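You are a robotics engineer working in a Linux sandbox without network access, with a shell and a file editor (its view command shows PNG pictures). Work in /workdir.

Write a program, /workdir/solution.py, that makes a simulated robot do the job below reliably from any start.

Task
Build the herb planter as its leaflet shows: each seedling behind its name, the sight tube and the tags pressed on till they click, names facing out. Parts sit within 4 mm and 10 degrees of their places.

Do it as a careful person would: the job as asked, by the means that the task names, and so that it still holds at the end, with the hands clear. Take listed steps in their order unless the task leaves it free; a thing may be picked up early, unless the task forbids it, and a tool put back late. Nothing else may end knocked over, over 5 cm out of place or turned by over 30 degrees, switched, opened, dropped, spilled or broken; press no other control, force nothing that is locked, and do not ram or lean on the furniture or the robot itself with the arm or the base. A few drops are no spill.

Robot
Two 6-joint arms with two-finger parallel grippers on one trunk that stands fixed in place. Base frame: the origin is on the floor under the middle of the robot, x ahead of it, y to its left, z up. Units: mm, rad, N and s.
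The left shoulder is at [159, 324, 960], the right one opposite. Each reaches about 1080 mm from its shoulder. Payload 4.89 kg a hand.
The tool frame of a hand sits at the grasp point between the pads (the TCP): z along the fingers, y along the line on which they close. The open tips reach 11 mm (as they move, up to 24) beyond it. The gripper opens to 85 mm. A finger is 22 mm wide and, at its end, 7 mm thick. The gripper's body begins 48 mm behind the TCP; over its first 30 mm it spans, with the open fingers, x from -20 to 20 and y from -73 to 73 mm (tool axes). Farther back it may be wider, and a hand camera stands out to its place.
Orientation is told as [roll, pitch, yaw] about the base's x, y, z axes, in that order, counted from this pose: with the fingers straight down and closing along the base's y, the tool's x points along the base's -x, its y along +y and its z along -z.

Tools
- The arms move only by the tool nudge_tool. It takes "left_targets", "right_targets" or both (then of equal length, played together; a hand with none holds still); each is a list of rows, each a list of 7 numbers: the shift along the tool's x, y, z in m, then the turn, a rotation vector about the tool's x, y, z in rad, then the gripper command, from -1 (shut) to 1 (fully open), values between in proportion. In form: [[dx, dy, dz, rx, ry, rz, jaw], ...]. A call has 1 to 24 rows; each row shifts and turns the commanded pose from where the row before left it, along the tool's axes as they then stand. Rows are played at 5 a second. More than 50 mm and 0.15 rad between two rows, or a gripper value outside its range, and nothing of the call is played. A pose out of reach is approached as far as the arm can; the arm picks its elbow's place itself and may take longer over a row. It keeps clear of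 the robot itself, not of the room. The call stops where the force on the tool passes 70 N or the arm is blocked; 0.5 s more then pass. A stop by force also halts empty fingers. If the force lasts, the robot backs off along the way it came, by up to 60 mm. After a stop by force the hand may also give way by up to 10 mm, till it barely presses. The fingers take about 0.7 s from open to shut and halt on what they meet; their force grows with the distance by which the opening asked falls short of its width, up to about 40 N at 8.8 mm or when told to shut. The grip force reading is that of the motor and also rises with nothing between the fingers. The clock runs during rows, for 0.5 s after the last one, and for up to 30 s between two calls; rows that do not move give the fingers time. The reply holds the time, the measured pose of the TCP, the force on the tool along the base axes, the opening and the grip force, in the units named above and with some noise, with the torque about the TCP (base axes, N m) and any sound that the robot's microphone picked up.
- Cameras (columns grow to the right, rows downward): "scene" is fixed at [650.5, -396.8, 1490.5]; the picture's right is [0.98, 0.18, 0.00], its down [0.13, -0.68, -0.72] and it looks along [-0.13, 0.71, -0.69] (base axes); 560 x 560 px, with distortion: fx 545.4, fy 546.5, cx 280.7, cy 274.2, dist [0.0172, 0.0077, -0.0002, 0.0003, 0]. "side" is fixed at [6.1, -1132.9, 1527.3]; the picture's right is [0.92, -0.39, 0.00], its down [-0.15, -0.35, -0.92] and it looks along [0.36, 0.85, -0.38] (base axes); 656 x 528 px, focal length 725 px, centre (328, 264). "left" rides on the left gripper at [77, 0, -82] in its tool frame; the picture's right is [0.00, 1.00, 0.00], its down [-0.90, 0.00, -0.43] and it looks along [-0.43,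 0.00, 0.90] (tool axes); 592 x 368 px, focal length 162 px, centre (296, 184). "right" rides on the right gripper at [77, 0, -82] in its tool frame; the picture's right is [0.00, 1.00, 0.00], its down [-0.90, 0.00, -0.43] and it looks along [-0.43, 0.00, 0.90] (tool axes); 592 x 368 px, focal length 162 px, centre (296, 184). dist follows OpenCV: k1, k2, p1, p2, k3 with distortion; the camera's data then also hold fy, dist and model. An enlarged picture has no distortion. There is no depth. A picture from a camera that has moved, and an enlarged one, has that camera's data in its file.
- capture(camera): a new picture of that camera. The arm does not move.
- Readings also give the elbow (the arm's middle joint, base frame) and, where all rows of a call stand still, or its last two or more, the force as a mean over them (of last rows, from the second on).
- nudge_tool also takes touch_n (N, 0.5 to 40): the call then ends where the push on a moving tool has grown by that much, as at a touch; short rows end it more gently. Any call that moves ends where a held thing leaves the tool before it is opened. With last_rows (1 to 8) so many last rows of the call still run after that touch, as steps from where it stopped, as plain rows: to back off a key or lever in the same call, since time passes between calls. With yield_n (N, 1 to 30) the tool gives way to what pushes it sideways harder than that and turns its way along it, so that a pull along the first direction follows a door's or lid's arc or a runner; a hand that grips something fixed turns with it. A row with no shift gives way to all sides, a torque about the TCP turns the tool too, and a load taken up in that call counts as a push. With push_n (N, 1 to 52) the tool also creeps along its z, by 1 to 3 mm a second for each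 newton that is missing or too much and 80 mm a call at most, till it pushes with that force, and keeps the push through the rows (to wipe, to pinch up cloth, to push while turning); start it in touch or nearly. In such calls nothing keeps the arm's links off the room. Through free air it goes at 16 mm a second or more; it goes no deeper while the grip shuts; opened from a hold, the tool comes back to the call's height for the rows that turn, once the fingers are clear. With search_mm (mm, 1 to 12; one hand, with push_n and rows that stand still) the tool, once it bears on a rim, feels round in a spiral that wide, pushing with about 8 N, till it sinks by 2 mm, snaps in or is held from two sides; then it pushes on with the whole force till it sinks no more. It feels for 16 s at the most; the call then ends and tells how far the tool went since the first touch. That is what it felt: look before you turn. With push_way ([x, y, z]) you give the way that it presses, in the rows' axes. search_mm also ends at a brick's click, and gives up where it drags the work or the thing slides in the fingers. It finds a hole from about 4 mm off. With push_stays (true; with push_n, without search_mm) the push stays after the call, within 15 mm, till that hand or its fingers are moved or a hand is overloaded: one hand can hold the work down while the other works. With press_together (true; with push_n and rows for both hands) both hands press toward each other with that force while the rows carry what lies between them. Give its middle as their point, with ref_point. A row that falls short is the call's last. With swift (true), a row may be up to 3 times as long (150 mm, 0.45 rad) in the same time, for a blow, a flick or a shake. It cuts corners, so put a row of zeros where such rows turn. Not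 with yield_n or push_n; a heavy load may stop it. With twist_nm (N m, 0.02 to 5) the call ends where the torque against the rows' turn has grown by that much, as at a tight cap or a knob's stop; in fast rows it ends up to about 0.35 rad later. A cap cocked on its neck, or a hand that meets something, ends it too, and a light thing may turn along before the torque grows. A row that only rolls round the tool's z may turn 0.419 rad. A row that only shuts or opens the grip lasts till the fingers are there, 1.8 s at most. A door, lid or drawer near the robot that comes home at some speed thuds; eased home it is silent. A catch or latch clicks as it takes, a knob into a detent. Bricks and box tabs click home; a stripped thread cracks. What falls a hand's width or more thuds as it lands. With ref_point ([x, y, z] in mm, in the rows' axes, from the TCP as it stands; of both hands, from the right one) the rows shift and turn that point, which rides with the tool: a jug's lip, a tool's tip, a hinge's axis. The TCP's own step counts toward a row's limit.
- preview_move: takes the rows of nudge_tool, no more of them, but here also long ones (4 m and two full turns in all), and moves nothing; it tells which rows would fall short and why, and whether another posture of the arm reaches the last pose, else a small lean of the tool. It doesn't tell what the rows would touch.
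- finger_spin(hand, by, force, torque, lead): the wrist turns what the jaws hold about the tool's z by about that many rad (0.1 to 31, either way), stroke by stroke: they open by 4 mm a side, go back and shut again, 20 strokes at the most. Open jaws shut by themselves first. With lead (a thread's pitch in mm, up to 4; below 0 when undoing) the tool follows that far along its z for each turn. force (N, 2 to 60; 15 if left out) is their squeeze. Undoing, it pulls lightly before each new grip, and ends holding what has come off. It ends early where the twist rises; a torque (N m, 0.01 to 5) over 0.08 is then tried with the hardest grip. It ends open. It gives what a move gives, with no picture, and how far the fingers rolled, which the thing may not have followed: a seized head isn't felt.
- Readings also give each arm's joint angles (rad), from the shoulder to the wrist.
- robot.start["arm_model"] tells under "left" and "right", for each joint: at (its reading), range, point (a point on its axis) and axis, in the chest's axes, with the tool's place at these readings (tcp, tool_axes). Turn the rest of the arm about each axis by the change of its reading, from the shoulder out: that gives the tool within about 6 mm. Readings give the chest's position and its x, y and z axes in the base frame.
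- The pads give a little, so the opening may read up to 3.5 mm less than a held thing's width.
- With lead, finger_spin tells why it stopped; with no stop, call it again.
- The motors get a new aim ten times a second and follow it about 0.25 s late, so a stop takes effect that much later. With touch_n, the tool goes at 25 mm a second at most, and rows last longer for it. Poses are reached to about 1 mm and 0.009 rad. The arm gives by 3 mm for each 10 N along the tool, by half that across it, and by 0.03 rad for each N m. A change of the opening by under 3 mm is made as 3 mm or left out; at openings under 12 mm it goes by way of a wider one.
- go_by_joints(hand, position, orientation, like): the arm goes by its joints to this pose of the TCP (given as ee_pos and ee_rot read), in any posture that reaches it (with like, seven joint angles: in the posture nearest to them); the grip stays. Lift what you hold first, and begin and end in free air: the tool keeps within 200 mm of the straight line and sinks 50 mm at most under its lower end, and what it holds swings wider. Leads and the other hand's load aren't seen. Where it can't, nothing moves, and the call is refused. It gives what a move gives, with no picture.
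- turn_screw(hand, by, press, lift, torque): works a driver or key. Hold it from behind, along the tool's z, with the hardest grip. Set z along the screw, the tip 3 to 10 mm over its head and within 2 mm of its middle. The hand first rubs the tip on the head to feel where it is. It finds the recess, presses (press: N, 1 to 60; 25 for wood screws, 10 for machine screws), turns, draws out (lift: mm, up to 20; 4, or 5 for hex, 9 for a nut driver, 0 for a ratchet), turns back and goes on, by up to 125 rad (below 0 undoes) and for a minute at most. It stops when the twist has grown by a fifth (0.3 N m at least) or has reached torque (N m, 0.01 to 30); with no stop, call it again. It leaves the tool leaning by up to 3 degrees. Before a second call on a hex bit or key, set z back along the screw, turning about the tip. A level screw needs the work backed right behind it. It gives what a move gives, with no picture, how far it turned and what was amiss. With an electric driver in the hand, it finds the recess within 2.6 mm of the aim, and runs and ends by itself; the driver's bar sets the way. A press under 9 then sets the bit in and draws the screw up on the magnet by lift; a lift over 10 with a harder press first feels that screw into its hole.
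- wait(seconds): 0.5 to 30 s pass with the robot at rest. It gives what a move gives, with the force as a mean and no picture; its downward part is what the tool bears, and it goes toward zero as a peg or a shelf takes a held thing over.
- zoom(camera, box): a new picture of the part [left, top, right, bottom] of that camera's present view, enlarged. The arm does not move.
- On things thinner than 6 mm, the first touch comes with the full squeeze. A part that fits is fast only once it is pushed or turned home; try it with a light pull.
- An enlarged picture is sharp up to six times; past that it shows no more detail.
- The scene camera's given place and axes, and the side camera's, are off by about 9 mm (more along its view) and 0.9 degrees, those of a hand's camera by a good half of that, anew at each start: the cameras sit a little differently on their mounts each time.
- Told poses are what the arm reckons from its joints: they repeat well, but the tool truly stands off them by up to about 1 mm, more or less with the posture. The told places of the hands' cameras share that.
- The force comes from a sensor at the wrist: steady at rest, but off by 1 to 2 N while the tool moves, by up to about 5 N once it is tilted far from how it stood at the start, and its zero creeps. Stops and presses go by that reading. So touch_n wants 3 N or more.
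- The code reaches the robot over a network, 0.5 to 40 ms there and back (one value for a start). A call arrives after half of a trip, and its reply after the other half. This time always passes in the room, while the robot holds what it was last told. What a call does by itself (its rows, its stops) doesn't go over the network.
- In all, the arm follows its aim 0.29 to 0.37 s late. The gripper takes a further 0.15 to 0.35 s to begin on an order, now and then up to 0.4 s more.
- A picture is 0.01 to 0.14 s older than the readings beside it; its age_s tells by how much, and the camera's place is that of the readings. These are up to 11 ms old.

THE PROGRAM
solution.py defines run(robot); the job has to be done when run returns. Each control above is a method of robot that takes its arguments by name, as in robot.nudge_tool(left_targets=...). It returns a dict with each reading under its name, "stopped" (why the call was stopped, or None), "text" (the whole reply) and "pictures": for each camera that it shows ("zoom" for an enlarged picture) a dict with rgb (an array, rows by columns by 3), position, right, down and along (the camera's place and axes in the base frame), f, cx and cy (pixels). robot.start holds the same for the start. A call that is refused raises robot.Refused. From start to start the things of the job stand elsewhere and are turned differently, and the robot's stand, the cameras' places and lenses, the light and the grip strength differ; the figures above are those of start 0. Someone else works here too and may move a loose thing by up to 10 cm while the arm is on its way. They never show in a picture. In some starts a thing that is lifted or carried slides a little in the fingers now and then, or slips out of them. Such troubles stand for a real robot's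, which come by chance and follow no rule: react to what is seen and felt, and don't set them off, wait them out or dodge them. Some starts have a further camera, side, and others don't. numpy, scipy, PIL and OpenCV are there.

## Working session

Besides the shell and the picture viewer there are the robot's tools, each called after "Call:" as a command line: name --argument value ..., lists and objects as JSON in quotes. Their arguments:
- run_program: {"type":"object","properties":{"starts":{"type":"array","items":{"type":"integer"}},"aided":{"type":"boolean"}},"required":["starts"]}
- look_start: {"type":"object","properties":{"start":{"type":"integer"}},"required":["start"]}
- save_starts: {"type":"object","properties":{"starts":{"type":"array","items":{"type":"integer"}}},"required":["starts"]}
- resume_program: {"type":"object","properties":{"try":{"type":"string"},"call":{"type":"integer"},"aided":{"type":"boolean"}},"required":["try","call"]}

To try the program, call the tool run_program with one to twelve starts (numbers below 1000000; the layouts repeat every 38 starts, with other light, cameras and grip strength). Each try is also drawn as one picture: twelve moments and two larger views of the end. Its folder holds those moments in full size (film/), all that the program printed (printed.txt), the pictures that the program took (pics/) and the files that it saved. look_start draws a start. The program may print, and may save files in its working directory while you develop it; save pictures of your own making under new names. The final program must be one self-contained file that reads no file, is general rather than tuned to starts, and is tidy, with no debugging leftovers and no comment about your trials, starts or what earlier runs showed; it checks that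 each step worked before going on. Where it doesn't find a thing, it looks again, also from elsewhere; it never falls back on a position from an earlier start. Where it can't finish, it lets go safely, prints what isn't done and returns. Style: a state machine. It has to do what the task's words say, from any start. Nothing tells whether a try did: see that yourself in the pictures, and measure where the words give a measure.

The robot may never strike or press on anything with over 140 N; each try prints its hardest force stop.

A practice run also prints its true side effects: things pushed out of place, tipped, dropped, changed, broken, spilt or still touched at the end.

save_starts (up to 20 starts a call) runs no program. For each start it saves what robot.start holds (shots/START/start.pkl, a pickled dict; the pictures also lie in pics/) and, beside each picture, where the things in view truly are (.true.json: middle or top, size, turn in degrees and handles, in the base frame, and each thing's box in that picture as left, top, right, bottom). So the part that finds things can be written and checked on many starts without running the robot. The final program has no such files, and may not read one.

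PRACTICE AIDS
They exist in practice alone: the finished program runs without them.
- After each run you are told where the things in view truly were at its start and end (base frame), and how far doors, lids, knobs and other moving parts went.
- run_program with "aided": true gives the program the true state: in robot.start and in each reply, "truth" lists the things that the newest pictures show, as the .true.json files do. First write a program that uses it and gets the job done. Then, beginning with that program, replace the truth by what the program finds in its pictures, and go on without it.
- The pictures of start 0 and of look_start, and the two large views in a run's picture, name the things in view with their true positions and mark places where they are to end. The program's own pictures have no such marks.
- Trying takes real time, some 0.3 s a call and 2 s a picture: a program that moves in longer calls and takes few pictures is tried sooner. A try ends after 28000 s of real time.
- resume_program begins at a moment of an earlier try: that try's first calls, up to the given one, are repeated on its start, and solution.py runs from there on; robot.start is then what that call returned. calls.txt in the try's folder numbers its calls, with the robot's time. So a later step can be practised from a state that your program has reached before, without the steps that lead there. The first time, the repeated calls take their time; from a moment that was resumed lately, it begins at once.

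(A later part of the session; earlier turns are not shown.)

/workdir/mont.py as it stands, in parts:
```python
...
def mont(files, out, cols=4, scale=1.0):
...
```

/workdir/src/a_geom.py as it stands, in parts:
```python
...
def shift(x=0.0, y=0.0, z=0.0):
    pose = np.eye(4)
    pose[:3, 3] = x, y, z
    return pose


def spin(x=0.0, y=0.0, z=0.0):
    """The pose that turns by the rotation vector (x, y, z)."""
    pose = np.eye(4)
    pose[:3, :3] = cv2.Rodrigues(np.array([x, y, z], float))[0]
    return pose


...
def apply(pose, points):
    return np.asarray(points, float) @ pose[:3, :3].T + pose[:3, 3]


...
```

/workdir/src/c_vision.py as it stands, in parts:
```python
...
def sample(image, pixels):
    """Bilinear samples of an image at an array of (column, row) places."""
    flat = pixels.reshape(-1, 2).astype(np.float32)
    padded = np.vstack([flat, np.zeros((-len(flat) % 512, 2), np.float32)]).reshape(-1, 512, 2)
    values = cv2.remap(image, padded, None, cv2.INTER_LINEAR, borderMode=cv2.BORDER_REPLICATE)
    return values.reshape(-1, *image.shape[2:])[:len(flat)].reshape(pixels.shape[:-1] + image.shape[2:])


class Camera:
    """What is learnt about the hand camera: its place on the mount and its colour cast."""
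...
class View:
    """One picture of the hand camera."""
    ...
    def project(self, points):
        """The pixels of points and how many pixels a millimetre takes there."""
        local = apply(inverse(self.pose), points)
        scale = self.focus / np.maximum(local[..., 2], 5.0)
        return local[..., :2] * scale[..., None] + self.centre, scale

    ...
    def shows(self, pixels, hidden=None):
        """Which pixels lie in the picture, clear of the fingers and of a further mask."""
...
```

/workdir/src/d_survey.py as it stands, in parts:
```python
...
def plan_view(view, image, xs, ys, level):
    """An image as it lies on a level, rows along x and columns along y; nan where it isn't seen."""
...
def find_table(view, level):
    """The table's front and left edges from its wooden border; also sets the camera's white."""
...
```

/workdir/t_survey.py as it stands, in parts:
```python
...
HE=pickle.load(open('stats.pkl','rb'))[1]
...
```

```bash
cd /workdir && cat base.py solution.py mont.py stats.py; ls runs start0 start0/pics
```

```text
import numpy as np, cv2, pickle, time
from scipy.spatial.transform import Rotation as Rot
R0=np.diag([-1.,1,-1])
def rot_of(rpy): return Rot.from_euler('xyz',rpy).as_matrix()@R0
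def down(yaw,tilt=0.0):
    return Rot.from_euler('z',yaw).as_matrix()@R0@Rot.from_euler('y',tilt).as_matrix()
class Bot:
    def __init__(s,robot):
        s.r=robot; s.last=robot.start; s.jaw={'left':1,'right':1}; s.shots=[]
    def pose(s,h='left'):
        return np.array(s.last[h+'_ee_pos'],float),rot_of(s.last[h+'_ee_rot'])
    def rows(s,p0,Ra,p1,Rb,jaw,step=45,turn=0.14):
        rv=Rot.from_matrix(Ra.T@Rb).as_rotvec()
        n=int(max(1,np.ceil(np.linalg.norm(p1-p0)/step),np.ceil(np.linalg.norm(rv)/turn)))
        out=[];R=Ra;d=Rot.from_rotvec(rv/n).as_matrix()
        for i in range(n):
            out.append([*(R.T@(p1-p0)/n/1000),*(rv/n),jaw]);R=R@d
        return [[float(x) for x in r] for r in out]
    def go(s,p,R=None,h='left',width=None,step=45,**kw):
        p0,Ra=s.pose(h)
        if R is None:R=Ra
        if width is not None: s.jaw[h]=float(np.clip(width/42.5-1,-1,1))
        rows=s.rows(p0,Ra,np.array(p,float),R,s.jaw[h],step)
        for i in range(0,len(rows),24):
            s.last=s.r.nudge_tool(**{h+'_targets':rows[i:i+24]},**kw)
            if s.last['stopped']: print('STOP',s.last['stopped']);break
        return s.last
    def shot(s,cam='left',box=None,tag=''):
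        r=s.r.capture(camera=cam) if box is None else s.r.zoom(camera=cam,box=[int(b) for b in box])
        pic=r['pictures'][cam if box is None else 'zoom']
        s.shots.append(dict(pic=pic,cam=cam,box=box,tag=tag,read={k:v for k,v in s.last.items() if k not in('pictures',)},truth=r.get('truth')))
        return pic
    def save(s):
        pickle.dump(s.shots,open('shots.pkl','wb'))
def proj(pic,P):
    d=np.asarray(P,float)-pic['position']
    z=d@pic['along']
    return np.stack([pic['cx']+pic['f']*(d@pic['right'])/z,pic['cy']+pic['f']*(d@pic['down'])/z],-1)
def campic(p,R):
    return dict(position=p+R@[77,0,-82],right=R@[0,1,0],down=R@[-0.9024,0,-0.431],along=R@[-0.431,0,0.9024],f=161.6,cx=296,cy=184)
def zoomat(b,P,k,tag='',cam='left'):
    if cam in('left','right'):
        pic=campic(*b.pose(cam));W,H=592,368
    else:
        pic=b.r.start['pictures'][cam];H,W=pic['rgb'].shape[:2]
    u,v=proj(pic,P); w,h=W/2/k,H/2/k
    u=np.clip(u,w,W-w);v=np.clip(v,h,H-h)
    return b.shot(cam,box=[u-w,v-h,u+w,v+h],tag=tag)
def look(b,P,dist,yaw,ang,off=0.0):
    """camera at dist from P, its line of sight ang from straight down, heading yaw; P lies off from the tool axis"""
    R=down(yaw,-(ang-off))
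    d=np.array([np.sin(ang)*np.cos(yaw),np.sin(ang)*np.sin(yaw),-np.cos(ang)])
    p=np.array(P)-dist*d-R@[77,0,-82]
    b.go(p,R); b.last=b.r.wait(seconds=0.5)
    return p
import numpy as np, cv2, pickle, time
from scipy.spatial.transform import Rotation as Rot
R0=np.diag([-1.,1,-1])
def rot_of(rpy): return Rot.from_euler('xyz',rpy).as_matrix()@R0
def down(yaw,tilt=0.0):
    return Rot.from_euler('z',yaw).as_matrix()@R0@Rot.from_euler('y',tilt).as_matrix()
class Bot:
    def __init__(s,robot):
        s.r=robot; s.last=robot.start; s.jaw={'left':1,'right':1}; s.shots=[]
    def pose(s,h='left'):
        return np.array(s.last[h+'_ee_pos'],float),rot_of(s.last[h+'_ee_rot'])
    def rows(s,p0,Ra,p1,Rb,jaw,step=45,turn=0.14):
        rv=Rot.from_matrix(Ra.T@Rb).as_rotvec()
        n=int(max(1,np.ceil(np.linalg.norm(p1-p0)/step),np.ceil(np.linalg.norm(rv)/turn)))
        out=[];R=Ra;d=Rot.from_rotvec(rv/n).as_matrix()
        for i in range(n):
            out.append([*(R.T@(p1-p0)/n/1000),*(rv/n),jaw]);R=R@d
        return [[float(x) for x in r] for r in out]
    def go(s,p,R=None,h='left',width=None,step=45,**kw):
        p0,Ra=s.pose(h)
        if R is None:R=Ra
        if width is not None: s.jaw[h]=float(np.clip(width/42.5-1,-1,1))
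        rows=s.rows(p0,Ra,np.array(p,float),R,s.jaw[h],step)
        for i in range(0,len(rows),24):
            s.last=s.r.nudge_tool(**{h+'_targets':rows[i:i+24]},**kw)
            if s.last['stopped']: print('STOP',s.last['stopped']);break
        return s.last
    def shot(s,cam='left',box=None,tag=''):
        r=s.r.capture(camera=cam) if box is None else s.r.zoom(camera=cam,box=[int(b) for b in box])
        pic=r['pictures'][cam if box is None else 'zoom']
        s.shots.append(dict(pic=pic,cam=cam,box=box,tag=tag,read={k:v for k,v in s.last.items() if k not in('pictures',)},truth=r.get('truth')))
        return pic
    def save(s):
        pickle.dump(s.shots,open('shots.pkl','wb'))
def proj(pic,P):
    d=np.asarray(P,float)-pic['position']
    z=d@pic['along']
    return np.stack([pic['cx']+pic['f']*(d@pic['right'])/z,pic['cy']+pic['f']*(d@pic['down'])/z],-1)
def campic(p,R):
    return dict(position=p+R@[77,0,-82],right=R@[0,1,0],down=R@[-0.9024,0,-0.431],along=R@[-0.431,0,0.9024],f=161.6,cx=296,cy=184)
def zoomat(b,P,k,tag='',cam='left'):
    if cam in('left','right'):
        pic=campic(*b.pose(cam));W,H=592,368
    else:
        pic=b.r.start['pictures'][cam];H,W=pic['rgb'].shape[:2]
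    u,v=proj(pic,P); w,h=W/2/k,H/2/k
    u=np.clip(u,w,W-w);v=np.clip(v,h,H-h)
    return b.shot(cam,box=[u-w,v-h,u+w,v+h],tag=tag)
def look(b,P,dist,yaw,ang,off=0.0):
    """camera at dist from P, its line of sight ang from straight down, heading yaw; P lies off from the tool axis"""
    R=down(yaw,-(ang-off))
    d=np.array([np.sin(ang)*np.cos(yaw),np.sin(ang)*np.sin(yaw),-np.cos(ang)])
    p=np.array(P)-dist*d-R@[77,0,-82]
    b.go(p,R); b.last=b.r.wait(seconds=0.5)
    return p
def run(robot):
    b=Bot(robot)
    def settle(): b.last=robot.wait(seconds=0.5)
    b.go([350,-450,1150],h='right')
    b.go([480,300,1150],down(0));settle()
    b.shot(tag='over')
    T=b.shots[-1]['truth']
    C=np.array([t['centre'] for t in T])
    xf=C[:,0].min()-35;yl=C[:,1].max()+45
    for dx,dy in((110,-480),(110,-190),(290,-190),(290,-480)):
        b.go([xf+dx+77,yl+dy,990]);settle();b.shot(box=[127,0,465,210],tag='survey')
    tr=np.array([t['centre'] for t in T if 'trough' in t['name']][0]);dk=np.array([t['centre'] for t in T if 'deck' in t['name']][0])
    m=(tr+dk)/2;m[2]=750
    for yaw in(-1.5,0,1.5):
        b.go([m[0],m[1],930],down(yaw));settle();b.shot(box=[127,0,465,210],tag='cal')
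    b.go([m[0]-20,m[1],930],down(0,-0.5));settle();b.shot(box=[127,0,465,210],tag='cal')
    b.go([m[0]+90,m[1],960],down(0,0.45));settle();b.shot(box=[127,30,465,240],tag='cal')
    b.save()
import sys, cv2, numpy as np
def mont(files, out, cols=4, scale=1.0):
    ims=[cv2.imread(f) if isinstance(f,str) else f for f in files]
    ims=[i for i in ims if i is not None]
    if scale!=1: ims=[cv2.resize(i,None,fx=scale,fy=scale,interpolation=cv2.INTER_AREA if scale<1 else cv2.INTER_CUBIC) for i in ims]
    h=max(i.shape[0] for i in ims); w=max(i.shape[1] for i in ims)
    rows=(len(ims)+cols-1)//cols
    M=np.zeros((rows*h,cols*w,3),np.uint8)
    for k,i in enumerate(ims):
        M[(k//cols)*h:(k//cols)*h+i.shape[0],(k%cols)*w:(k%cols)*w+i.shape[1]]=i
    cv2.imwrite(out,M)
if __name__=='__main__':
    mont(sys.argv[4:],sys.argv[1],int(sys.argv[2]),float(sys.argv[3]))
exec(open('src/a_geom.py').read())
import pickle,glob,json
SH=dict(
 trough=[Block('teal',(-134.7,134.7),(-34.7,34.7),(0,63.7)),Block('teal',(-122,66),(-67.8,-34.7),(0,8))],
 deck=[Block('wood',(-131,131),(-31,31),(0,13.3))],
 wick=[Round('dark',(10.9,0),(10.9,25))],
 pot=[Round('clay',(21,0),(22.4,39)),Round('clay',(26,39),(26,50))],
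 float=[Round('white',(13,0),(13,20.3)),Round('red',(3.3,20),(3.3,85))],
 basil=[Round('soil',(15.5,0),(17.8,11),(17.8,55)),Round('basil',(10,65),(12,95))],
 coriander=[Round('soil',(15.5,0),(17.8,11),(17.8,55)),Round('cori',(9,80),(9,97))],
 chive=[Round('soil',(15.5,0),(17.8,11),(17.8,55)),Round('chive',(5,57),(6,85))],
 tube=[Round('cap',(13.4,0),(13.4,9.4)),Round('cap',(12.2,40.4),(12.2,45.8))])
for c in('purple','green','yellow'): SH[c]=[Round(c,(9.5,0),(9.5,14.3)),Block(c,(-24.6,24.6),(-2.3,2.3),(14.5,33.9))]
def kind_of(n):
    for k in SH:
        if k in n: return k
def true_pose(t):
    k=kind_of(t['name']);c=np.array(t['centre']);R=spin(z=rad(t['yaw']))
    if k=='trough': return k,shift(*c)@R@shift(0,16.5,-32)
    if t['tilt']>45:
        if k=='tube': return k,shift(*c)@R@spin(y=rad(t['tilt']))@shift(z=-23)
        return k,shift(*c)@R@spin(x=rad(t['tilt']))@shift(z=-17)
    return k,shift(c[0],c[1],740)@R
def cam(p,he):
    T=np.eye(4);T[:3,:3]=np.stack([p['right'],p['down'],p['along']],1);T[:3,3]=p['position']
    return T@shift(*he[:3])@spin(*he[3:]/100)
def proj(p,C,P):
    q=apply(inverse(C),P);return np.stack([p['cx']+p['f']*q[:,0]/q[:,2],p['cy']+p['f']*q[:,1]/q[:,2]],1)-.5,q[:,2]
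def calib(S,O):
    he=np.zeros(6)
    imgs=[cv2.GaussianBlur(s['pic']['rgb'].astype(np.float32),(0,0),.7) for s in S]
    for rng in(9,7,5,4,3,2,1.5,1.5):
        M=[]
        for s,img in zip(S,imgs):
            p=s['pic'];C=cam(p,he)
            for k,T in O:
                if k not in('deck','wick','pot','trough','purple','green'):continue
                V=apply(T,SH[k][-1 if k!='trough' else 0].vertices);uv,z=proj(p,C,V)
                if z.min()<30:continue
                i=cv2.convexHull(uv.astype(np.float32),returnPoints=False)[:,0];j=np.roll(i,-1);L=np.linalg.norm(uv[j]-uv[i],axis=1);cs=np.r_[0,np.cumsum(L)]
                a=np.arange(0,cs[-1],5);e=np.searchsorted(cs,a,'right')-1;t=((a-cs[e])/L[e])[:,None];P=V[i[e]]*(1-t)+V[j[e]]*t
                q,z=proj(p,C,P);tn=(uv[j[e]]-uv[i[e]])/L[e][:,None];n=np.stack([tn[:,1],-tn[:,0]],1)
                ok=(q>8).all(1)&(q<[584,360]).all(1)
                if ok.sum()<3:continue
                q,n,P=q[ok],n[ok],P[ok];ts=np.arange(-rng-1,rng+1.01,.25);X=(q[:,None]+n[:,None]*ts[:,None]).astype(np.float32)
                pr=cv2.remap(img,X[...,0],X[...,1],cv2.INTER_LINEAR);g=np.linalg.norm(pr[:,8:]-pr[:,:-8],axis=2)
                M.append((p,P,q+n*ts[4:-4][g.argmax(1)][:,None],n))
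        f=lambda h:np.concatenate([((proj(p,cam(p,h),P)[0]-m)*n).sum(1) for p,P,m,n in M])
        J=np.stack([(f(he+1e-3*e)-f(he))/1e-3 for e in np.eye(6)],1)
        for it in range(4):
            r=f(he);w=1/(1+(r/max(.5,np.median(abs(r))))**2);he=he-np.linalg.solve((J*w[:,None]).T@J,(J*w[:,None]).T@r)
    return he,np.median(abs(r))
if __name__=='__main__':
  out={};HE={}
  for d in sorted(glob.glob('runs/007_start*')):
    S=pickle.load(open(d+'/shots.pkl','rb'));TT={}
    for s in S:
        for t in s['truth']: TT[(t['name'],tuple(t['centre']))]=t
    O=[true_pose(t) for t in TT.values()]
    he,m=calib(S[1:],O);HE[d]=(he,O)
    px={}
    for s in S[1:]:
        p=s['pic'];C=cam(p,he);lab=np.zeros((368,592),np.uint8);names=['none'];items=[]
        for k,T in O:
            for pc in SH[k]:
                uv,z=proj(p,C,apply(T,pc.vertices))
                if z.min()>20: items.append((np.linalg.norm(apply(T,pc.vertices.mean(0))-C[:3,3]),pc.colour,uv,k,T))
        for _,c,uv,k,T in sorted(items,key=lambda i:-i[0]):
            if c not in names:names.append(c)
            cv2.fillConvexPoly(lab,cv2.convexHull(np.round(uv).astype(np.int32)),names.index(c))
            if k=='deck':
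                for x,r in((-94,23),(-28,23),(38,23),(102,14)): cv2.fillConvexPoly(lab,np.round(proj(p,C,apply(T,circle(r,13,x)))[0]).astype(np.int32),99)
        dk=[T for k,T in O if k=='deck'][0][:3,3]
        tb=np.zeros_like(lab);uv,z=proj(p,C,np.array([[dk[0]+a,dk[1]+b,740] for a,b in((-100,-230),(-100,220),(170,220),(170,-230))]))
        cv2.fillConvexPoly(tb,np.round(uv).astype(np.int32),1)
        for i,c in enumerate(names):
            m_=cv2.erode((lab==i).astype(np.uint8),np.ones((3,3) if c=='red' else(9,9) if c=='none' else(5,5),np.uint8))>0
            if c=='none': m_&=tb>0
            px.setdefault(c,[]).append(cv2.GaussianBlur(p['rgb'],(0,0),.8)[m_])
    px={c:np.concatenate(v) for c,v in px.items()};out[d]=px
    print(d[9:],he.round(1),round(m,2),np.percentile(px['none'],70,axis=0))
  pickle.dump((out,HE),open('stats.pkl','wb'))
runs:
002_start1
004_start4
005_start4
006_start4
007_start0
007_start1
007_start10
007_start14
007_start15
007_start18
007_start21
007_start23
007_start27
007_start31
007_start5
007_start7

start0:
pics

start0/pics:
000_left.json
000_left.png
000_right.json
000_right.png
000_scene.json
000_scene.png
000_side.json
000_side.png
```

View /workdir/v/a.png

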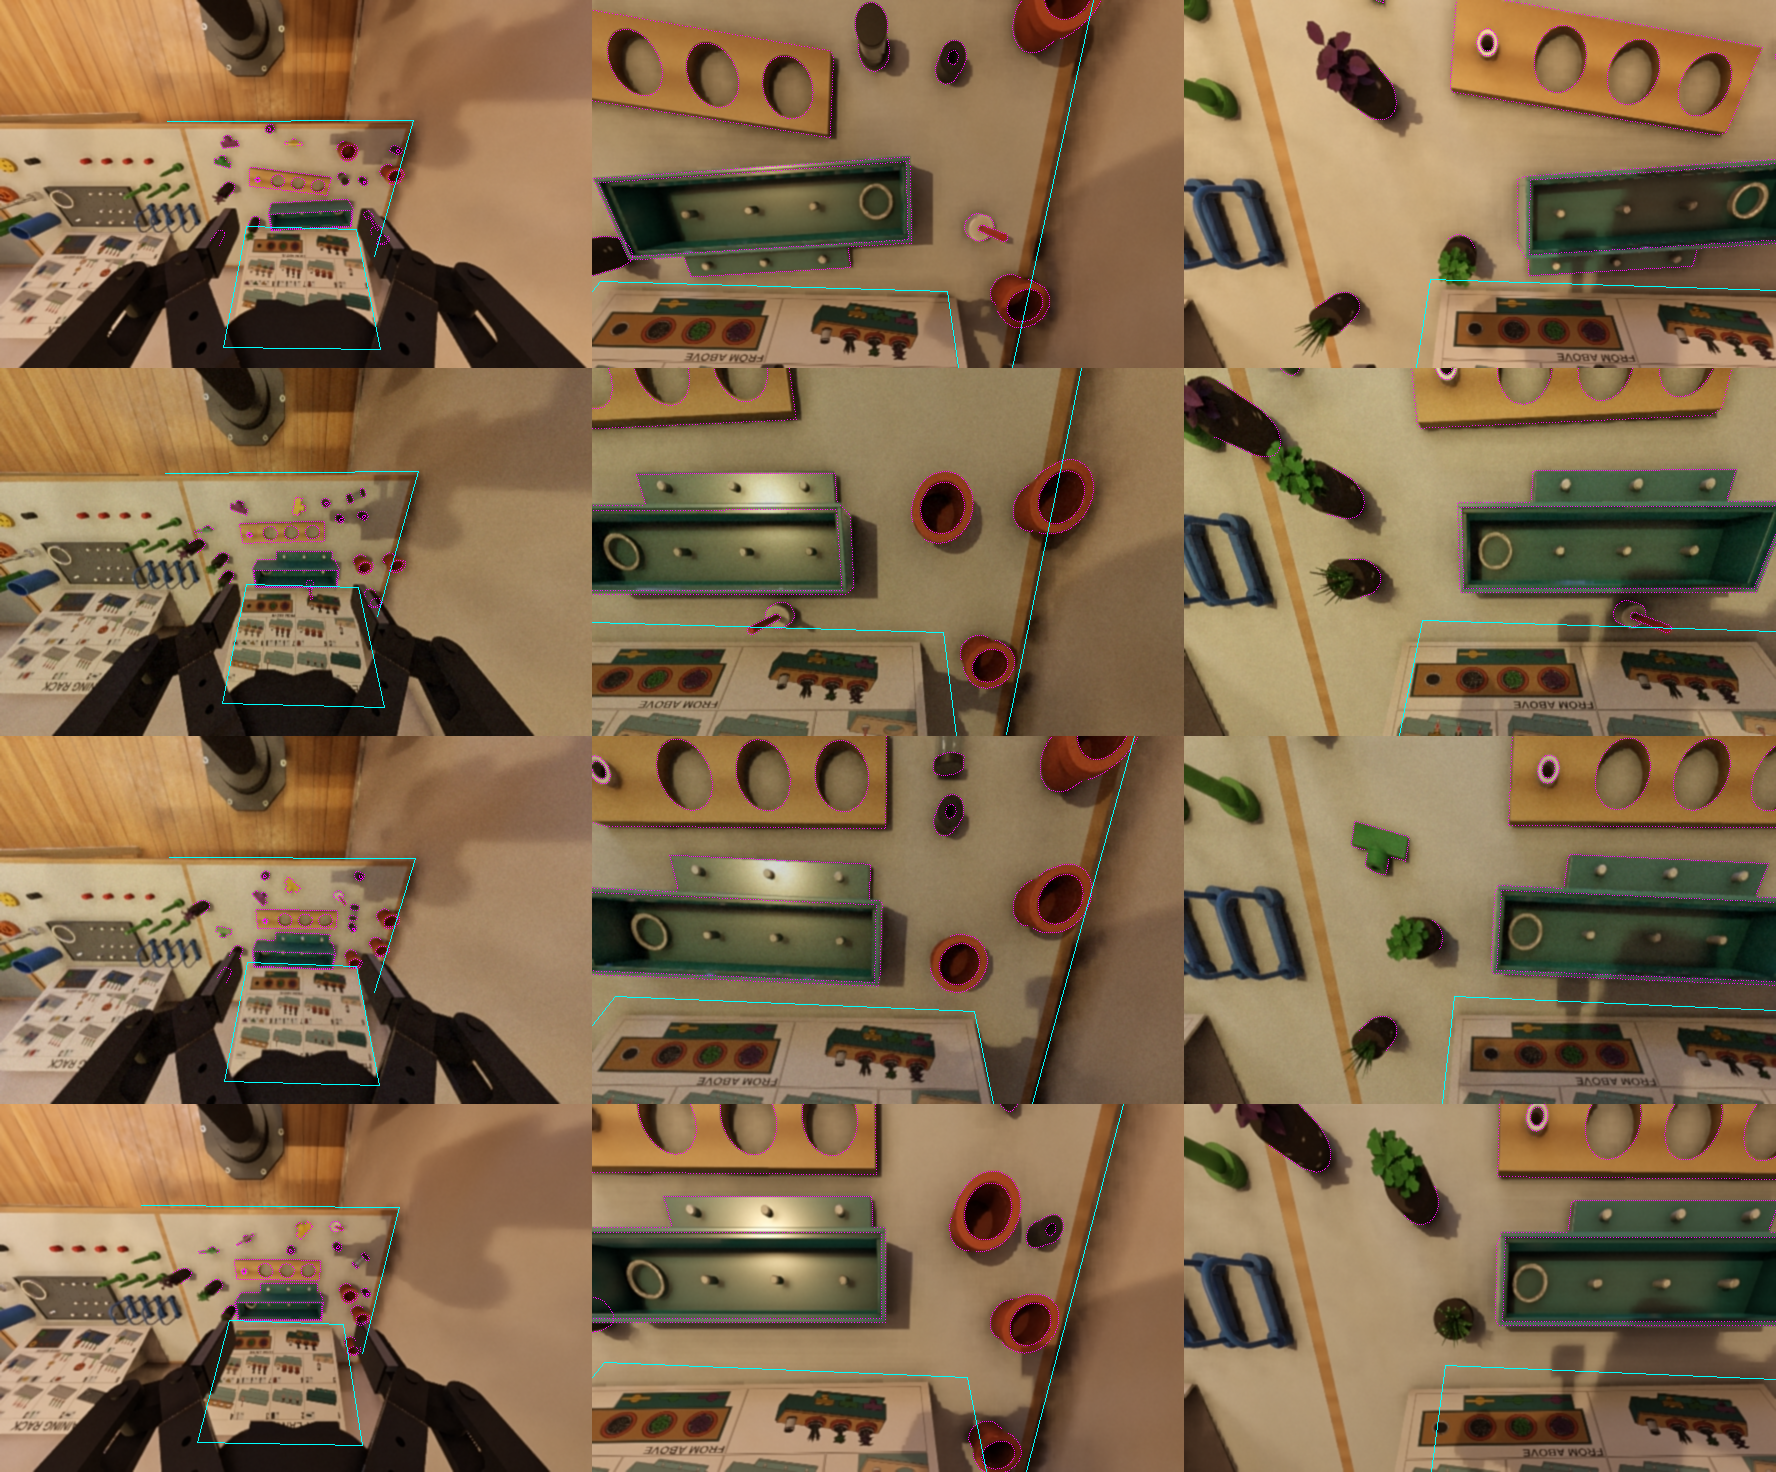

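View /workdir/start0/pics/000_scene.png

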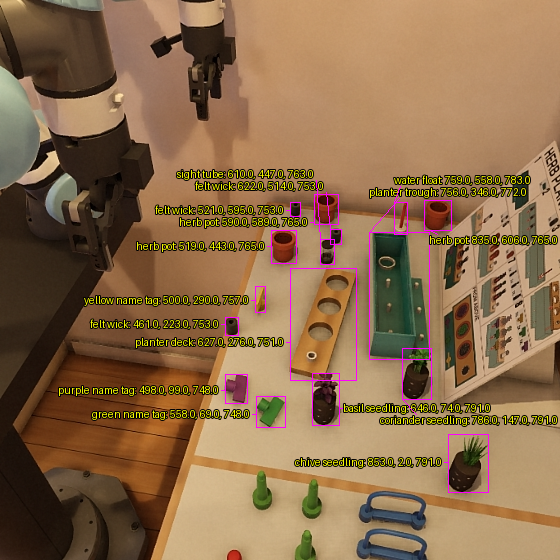

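View /workdir/start0/pics/000_side.png

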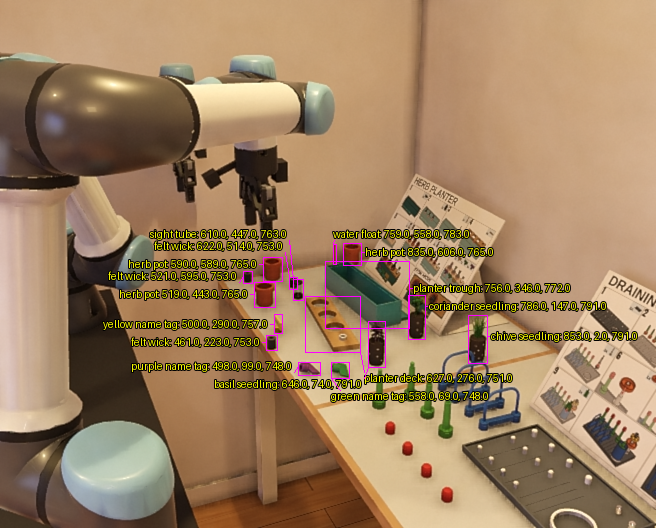

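```bash
cd /workdir && python3 -c "
import pickle,numpy as np
for n in (0,7):
  s=pickle.load(open(f'shots/{n}/start.pkl','rb'))
  print([k for k in s])
  m=s['arm_model']['left']
  for k,v in m.items(): print(k,v)
  print(s['chest position'],s['chest axes'],s['left_joint angles'],s['left_ee_pos'],s['left_elbow'])
import glob
print(np.array([pickle.load(open(f'shots/{n}/start.pkl','rb'))['left_ee_pos'] for n in range(38)]).round().tolist())
print(np.array([pickle.load(open(f'shots/{n}/start.pkl','rb'))['chest position'] for n in range(38)]).ptp(0) if hasattr(np.ndarray,'ptp') else np.ptp(np.array([pickle.load(open(f'shots/{n}/start.pkl','rb'))['chest position'] for n in range(38)]),axis=0))
"
```

```text
['stopped', 'text', 'time', 'left_ee_pos', 'left_ee_rot', 'left_contact_force', 'left_torque', 'left_opening', 'left_grasp_force', 'left_joint angles', 'left_elbow', 'right_ee_pos', 'right_ee_rot', 'right_contact_force', 'right_torque', 'right_opening', 'right_grasp_force', 'right_joint angles', 'right_elbow', 'chest position', 'chest axes', 'pictures', 'arm_model']
at [-0.80285, -0.47508, 0.0, 2.22931, 1.7544, 1.57097, -0.80285]
range [[-2.96706, 2.96706], [-1.65806, 1.95477], [0.0, 0.0], [0.03491, 2.86234], [-1.15192, 4.76475], [-2.96706, 2.96706], [-3.05433, 3.05433]]
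point [[60.0, 420.0, 0.0], [159.3, 324.1, 0.0], [159.3, 324.1, 0.0], [-70.0, 275.3, 377.9], [197.7, 552.5, 306.5], [289.1, 464.3, 306.5], [358.6, 536.3, 206.5]]
axis [[0.0, 0.0, -1.0], [-0.7193, 0.6947, 0.0], [0.0, 0.0, 0.0], [-0.7193, 0.6947, 0.0], [0.7193, -0.6947, 0.0], [0.6947, 0.7193, 0.0002], [0.0, -0.0003, 1.0]]
slides [False, False, False, False, False, False, False]
tcp [358.6, 536.3, 64.4]
tool_axes [[-1.0, 0.0, 0.0], [0.0, 1.0, 0.0003], [0.0, 0.0003, -1.0]]
[0.1, 0.1, 960.1] [[1.0, 0.0, 0.0], [0.0, 1.0, 0.0], [0.0, 0.0, 1.0]] [-0.803, -0.475, 0.0, 2.229, 1.754, 1.571, -0.803] [358.6, 536.1, 1024.5] [-70.0, 274.9, 1338.0]
['stopped', 'text', 'time', 'left_ee_pos', 'left_ee_rot', 'left_contact_force', 'left_torque', 'left_opening', 'left_grasp_force', 'left_joint angles', 'left_elbow', 'right_ee_pos', 'right_ee_rot', 'right_contact_force', 'right_torque', 'right_opening', 'right_grasp_force', 'right_joint angles', 'right_elbow', 'chest position', 'chest axes', 'pictures', 'arm_model']
at [-0.68679, -0.6709, 0.0, 2.15984, 1.48929, 1.57097, -0.68626]
range [[-2.96706, 2.96706], [-1.65806, 1.95477], [0.0, 0.0], [0.03491, 2.86234], [-1.15192, 4.76475], [-2.96706, 2.96706], [-3.05433, 3.05433]]
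point [[60.0, 420.0, 0.0], [147.5, 313.3, 0.0], [147.5, 313.3, 0.0], [-139.9, 247.1, 332.9], [162.2, 494.8, 364.9], [242.8, 396.6, 364.9], [320.1, 460.0, 264.9]]
axis [[0.0, 0.0, -1.0], [-0.634, 0.7733, 0.0], [0.0, 0.0, 0.0], [-0.634, 0.7733, 0.0], [0.634, -0.7733, 0.0], [0.7733, 0.634, 0.0003], [-0.0001, -0.0003, 1.0]]
slides [False, False, False, False, False, False, False]
tcp [320.1, 460.0, 122.9]
tool_axes [[-1.0, -0.0004, -0.0001], [-0.0004, 1.0, 0.0003], [0.0001, 0.0003, -1.0]]
[0.1, -0.0, 960.1] [[1.0, 0.0, 0.0], [0.0, 1.0, 0.0], [0.0, 0.0, 1.0]] [-0.686, -0.67, 0.0, 2.161, 1.489, 1.571, -0.686] [320.1, 459.9, 1083.1] [-140.1, 247.1, 1292.9]
[[359.0, 536.0, 1024.0], [325.0, 457.0, 1043.0], [392.0, 552.0, 1095.0], [422.0, 532.0, 1032.0], [461.0, 557.0, 1016.0], [409.0, 501.0, 1096.0], [391.0, 566.0, 1033.0], [320.0, 460.0, 1083.0], [324.0, 458.0, 1022.0], [427.0, 465.0, 1096.0], [389.0, 554.0, 1091.0], [406.0, 504.0, 1050.0], [403.0, 488.0, 1020.0], [476.0, 546.0, 992.0], [355.0, 434.0, 1000.0], [277.0, 669.0, 1049.0], [406.0, 503.0, 1074.0], [421.0, 491.0, 1028.0], [312.0, 466.0, 1036.0], [361.0, 533.0, 1057.0], [439.0, 578.0, 1046.0], [409.0, 465.0, 1090.0], [555.0, 572.0, 1083.0], [425.0, 507.0, 1034.0], [308.0, 469.0, 1021.0], [370.0, 507.0, 1036.0], [432.0, 614.0, 1061.0], [402.0, 444.0, 998.0], [434.0, 576.0, 1036.0], [363.0, 532.0, 1054.0], [487.0, 528.0, 1028.0], [334.0, 450.0, 1080.0], [369.0, 531.0, 1092.0], [337.0, 448.0, 1000.0], [350.0, 489.0, 1041.0], [488.0, 603.0, 1014.0], [400.0, 492.0, 1004.0], [352.0, 545.0, 997.0]]Traceback (most recent call last):
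  File "<string>", line 11, in <module>
    print(np.array([pickle.load(open(f'shots/{n}/start.pkl','rb'))['chest position'] for n in range(38)]).ptp(0) if hasattr(np.ndarray,'ptp') else np.ptp(np.array([pickle.load(open(f'shots/{n}/start.pkl','rb'))['chest position'] for n in range(38)]),axis=0))
          ^^^^^^^^^^^^^^^^^^^^^^^^^^^^^^^^^^^^^^^^^^^^^^^^^^^^^^^^^^^^^^^^^^^^^^^^^^^^^^^^^^^^^^^^^^^^^^^^^^^
AttributeError: `ptp` was removed from the ndarray class in NumPy 2.0. Use np.ptp(arr, ...) instead.
```

```bash
cd /workdir && cat > leaf.py <<'EOF'
exec(open('t_survey.py').read().split("if __name__")[0])
ims=[]
for d in sorted(glob.glob('runs/007_start*'))[:12]:
    S=pickle.load(open(d+'/shots.pkl','rb'));he,O=HE[d];cam=Camera();cam.mount=shift(*he[:3])@spin(*he[3:]/100)
    V=[View(s['pic'],cam,85) for s in S]
    room=find_table(V[0],740.)
    tr=[T for k,T in O if k=='trough'][0]
    print(d[9:],room.front,room.left,(tr[:2,3]-(room.front,room.left)).round())
    xs=room.front+np.arange(360,460,.8);ys=room.left-np.arange(-30,580,.8)
    a=plan_view(V[3],V[3].rgb,xs,ys,740.);b=plan_view(V[4],V[4].rgb,xs,ys,740.)
    im=np.where((ys>room.left-300)[None,:,None],a,b);im=np.ascontiguousarray(np.nan_to_num(im)[::-1,:,::-1].astype(np.uint8))
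    for x in(400,420): im[int((460-x)/.8),::4]=(255,255,0)
    for y in(0,100,500): im[::4,int((y+30)/.8)]=(255,255,0)
    ims.append(im)
mont(ims,'v/a.png',2)
EOF
python3 leaf.py
```

```text
start0 443.0 634.0 [ 297. -289.]
start1 391.0 634.0 [ 306. -339.]
start10 441.0 634.0 [ 313. -346.]
start14 393.0 584.0 [ 294. -334.]
start15 295.0 732.0 [ 300. -339.]
start18 443.0 682.0 [ 338. -325.]
start21 293.0 734.0 [ 304. -339.]
start23 431.0 684.0 [ 316. -339.]
start27 295.0 784.0 [ 332. -342.]
start31 443.0 584.0 [ 304. -339.]
start5 343.0 684.0 [ 299. -299.]
start7 395.0 634.0 [ 294. -328.]
```

View /workdir/v/a.png

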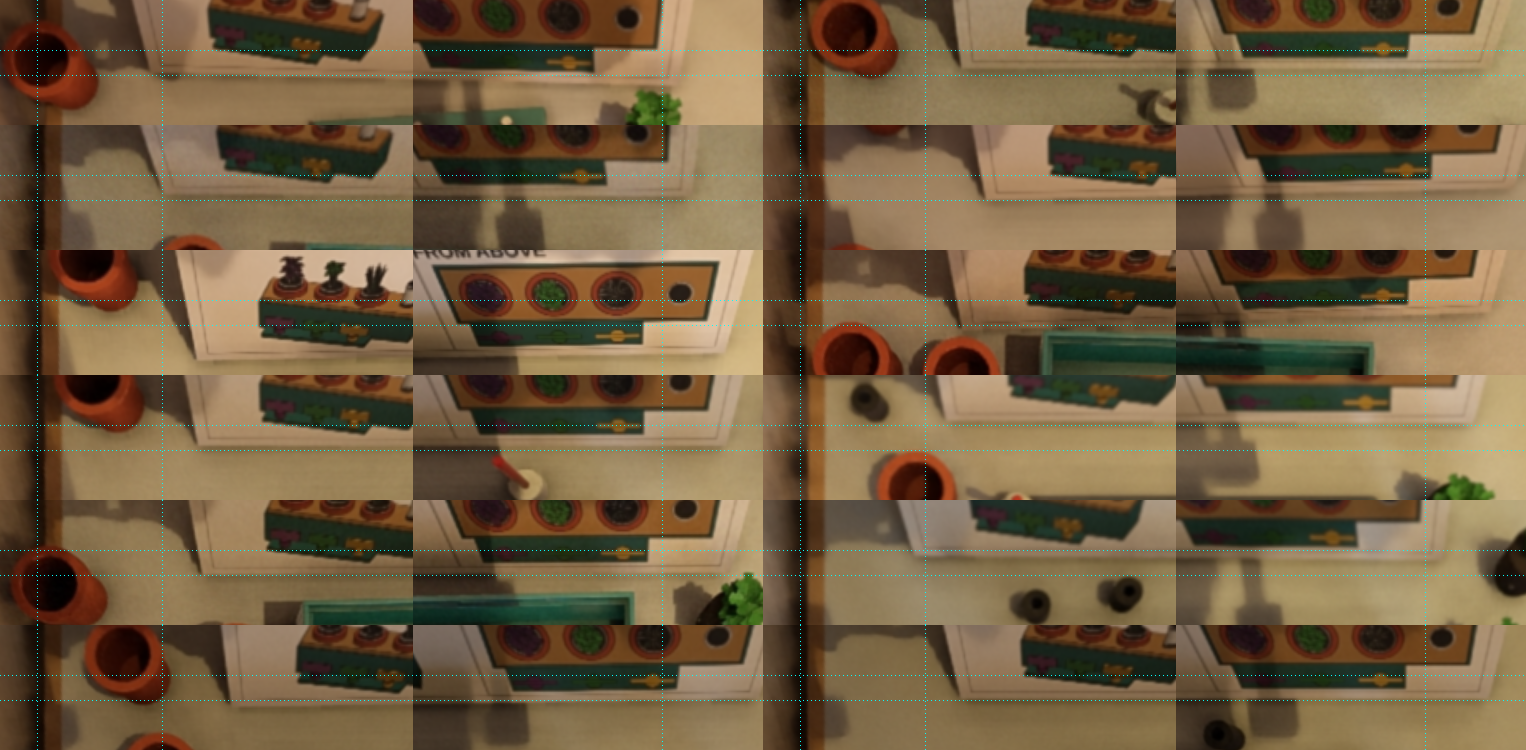

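```bash
cd /workdir && cat > leaf.py <<'EOF'
exec(open('t_survey.py').read().split("if __name__")[0])
from scipy.optimize import minimize
ims=[]
for d in sorted(glob.glob('runs/007_start*'))[:12]:
    S=pickle.load(open(d+'/shots.pkl','rb'));he,O=HE[d];cam=Camera();cam.mount=shift(*he[:3])@spin(*he[3:]/100)
    V=[View(s['pic'],cam,85) for s in S]
    room=find_table(V[0],740.)
    def frame(p): return shift(room.front+p[0],room.left-320,740)@spin(z=rad(p[1]))@spin(y=rad(-p[2]))
    def rect(v,F,a,b,img):
        A,B=np.meshgrid(a,b,indexing='ij');px=v.project(apply(F,np.stack([A,B,0*A],-1)))[0];s=sample(img,px);ok=v.shows(px)
        return np.where(ok if s.ndim==2 else ok[...,None],s,np.nan)
    G=[cv2.GaussianBlur(v.rgb.mean(2),(0,0),.5 if i==0 else 2) for i,v in enumerate(V)]
    def cost(p):
        R=[rect(V[i],frame(p),np.arange(15,260,3.),np.arange(-160,160,3.),G[i]) for i in(0,3,4,8)];c=[]
        for i in range(4):
            for j in range(i):
                m=np.isfinite(R[i]+R[j])
                if m.sum()>300:c.append(np.corrcoef(R[i][m],R[j][m])[0,1])
        return -np.mean(c)
    p0=min(([x,0,s] for x in range(385,430,8) for s in(55,60,65)),key=cost)
    r=minimize(cost,p0,method='Nelder-Mead',options=dict(initial_simplex=np.array(p0)+np.r_[np.zeros((1,3)),np.diag([4,2,3])],xatol=.1,fatol=1e-4))
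    print(d[9:],r.x.round(1),round(r.fun,2))
    a,b=np.arange(380,-20,-1.25),np.arange(280,-280,-1.25)
    im=rect(V[0],frame(r.x),a,b,V[0].rgb)
    for i in(3,4):
        k=rect(V[i],frame(r.x),a,b,V[i].rgb);im=np.where(np.isfinite(k),k,im)
    im=np.ascontiguousarray(np.nan_to_num(im)[...,::-1].astype(np.uint8))
    for x in(0,100,200,300): im[int((380-x)/1.25),::4]=(255,255,0)
    for y in(-200,-100,0,100,200): im[::4,int((280-y)/1.25)]=(255,255,0)
    ims.append(im)
mont(ims,'v/a.png',4)
EOF
python3 leaf.py
```

```text
start0 [393.3  -1.   61.7] -0.97
start1 [ 4.058e+02 -1.000e-01  6.410e+01] -0.95
start10 [408.8  -0.7  67.3] -0.93
start14 [399.4   1.5  60.7] -0.98
start15 [379.5   0.6  66.2] -0.9
start18 [406.4   2.1  65.6] -0.9
start21 [ 4.035e+02 -1.000e-01  6.340e+01] -0.96
start23 [4.197e+02 2.000e-01 6.180e+01] -0.97
start27 [4.055e+02 1.000e-01 6.640e+01] -0.88
start31 [ 4.092e+02 -2.000e-01  6.090e+01] -0.98
start5 [397.    1.   63.2] -0.96
start7 [397.2   0.4  60.6] -0.98
```

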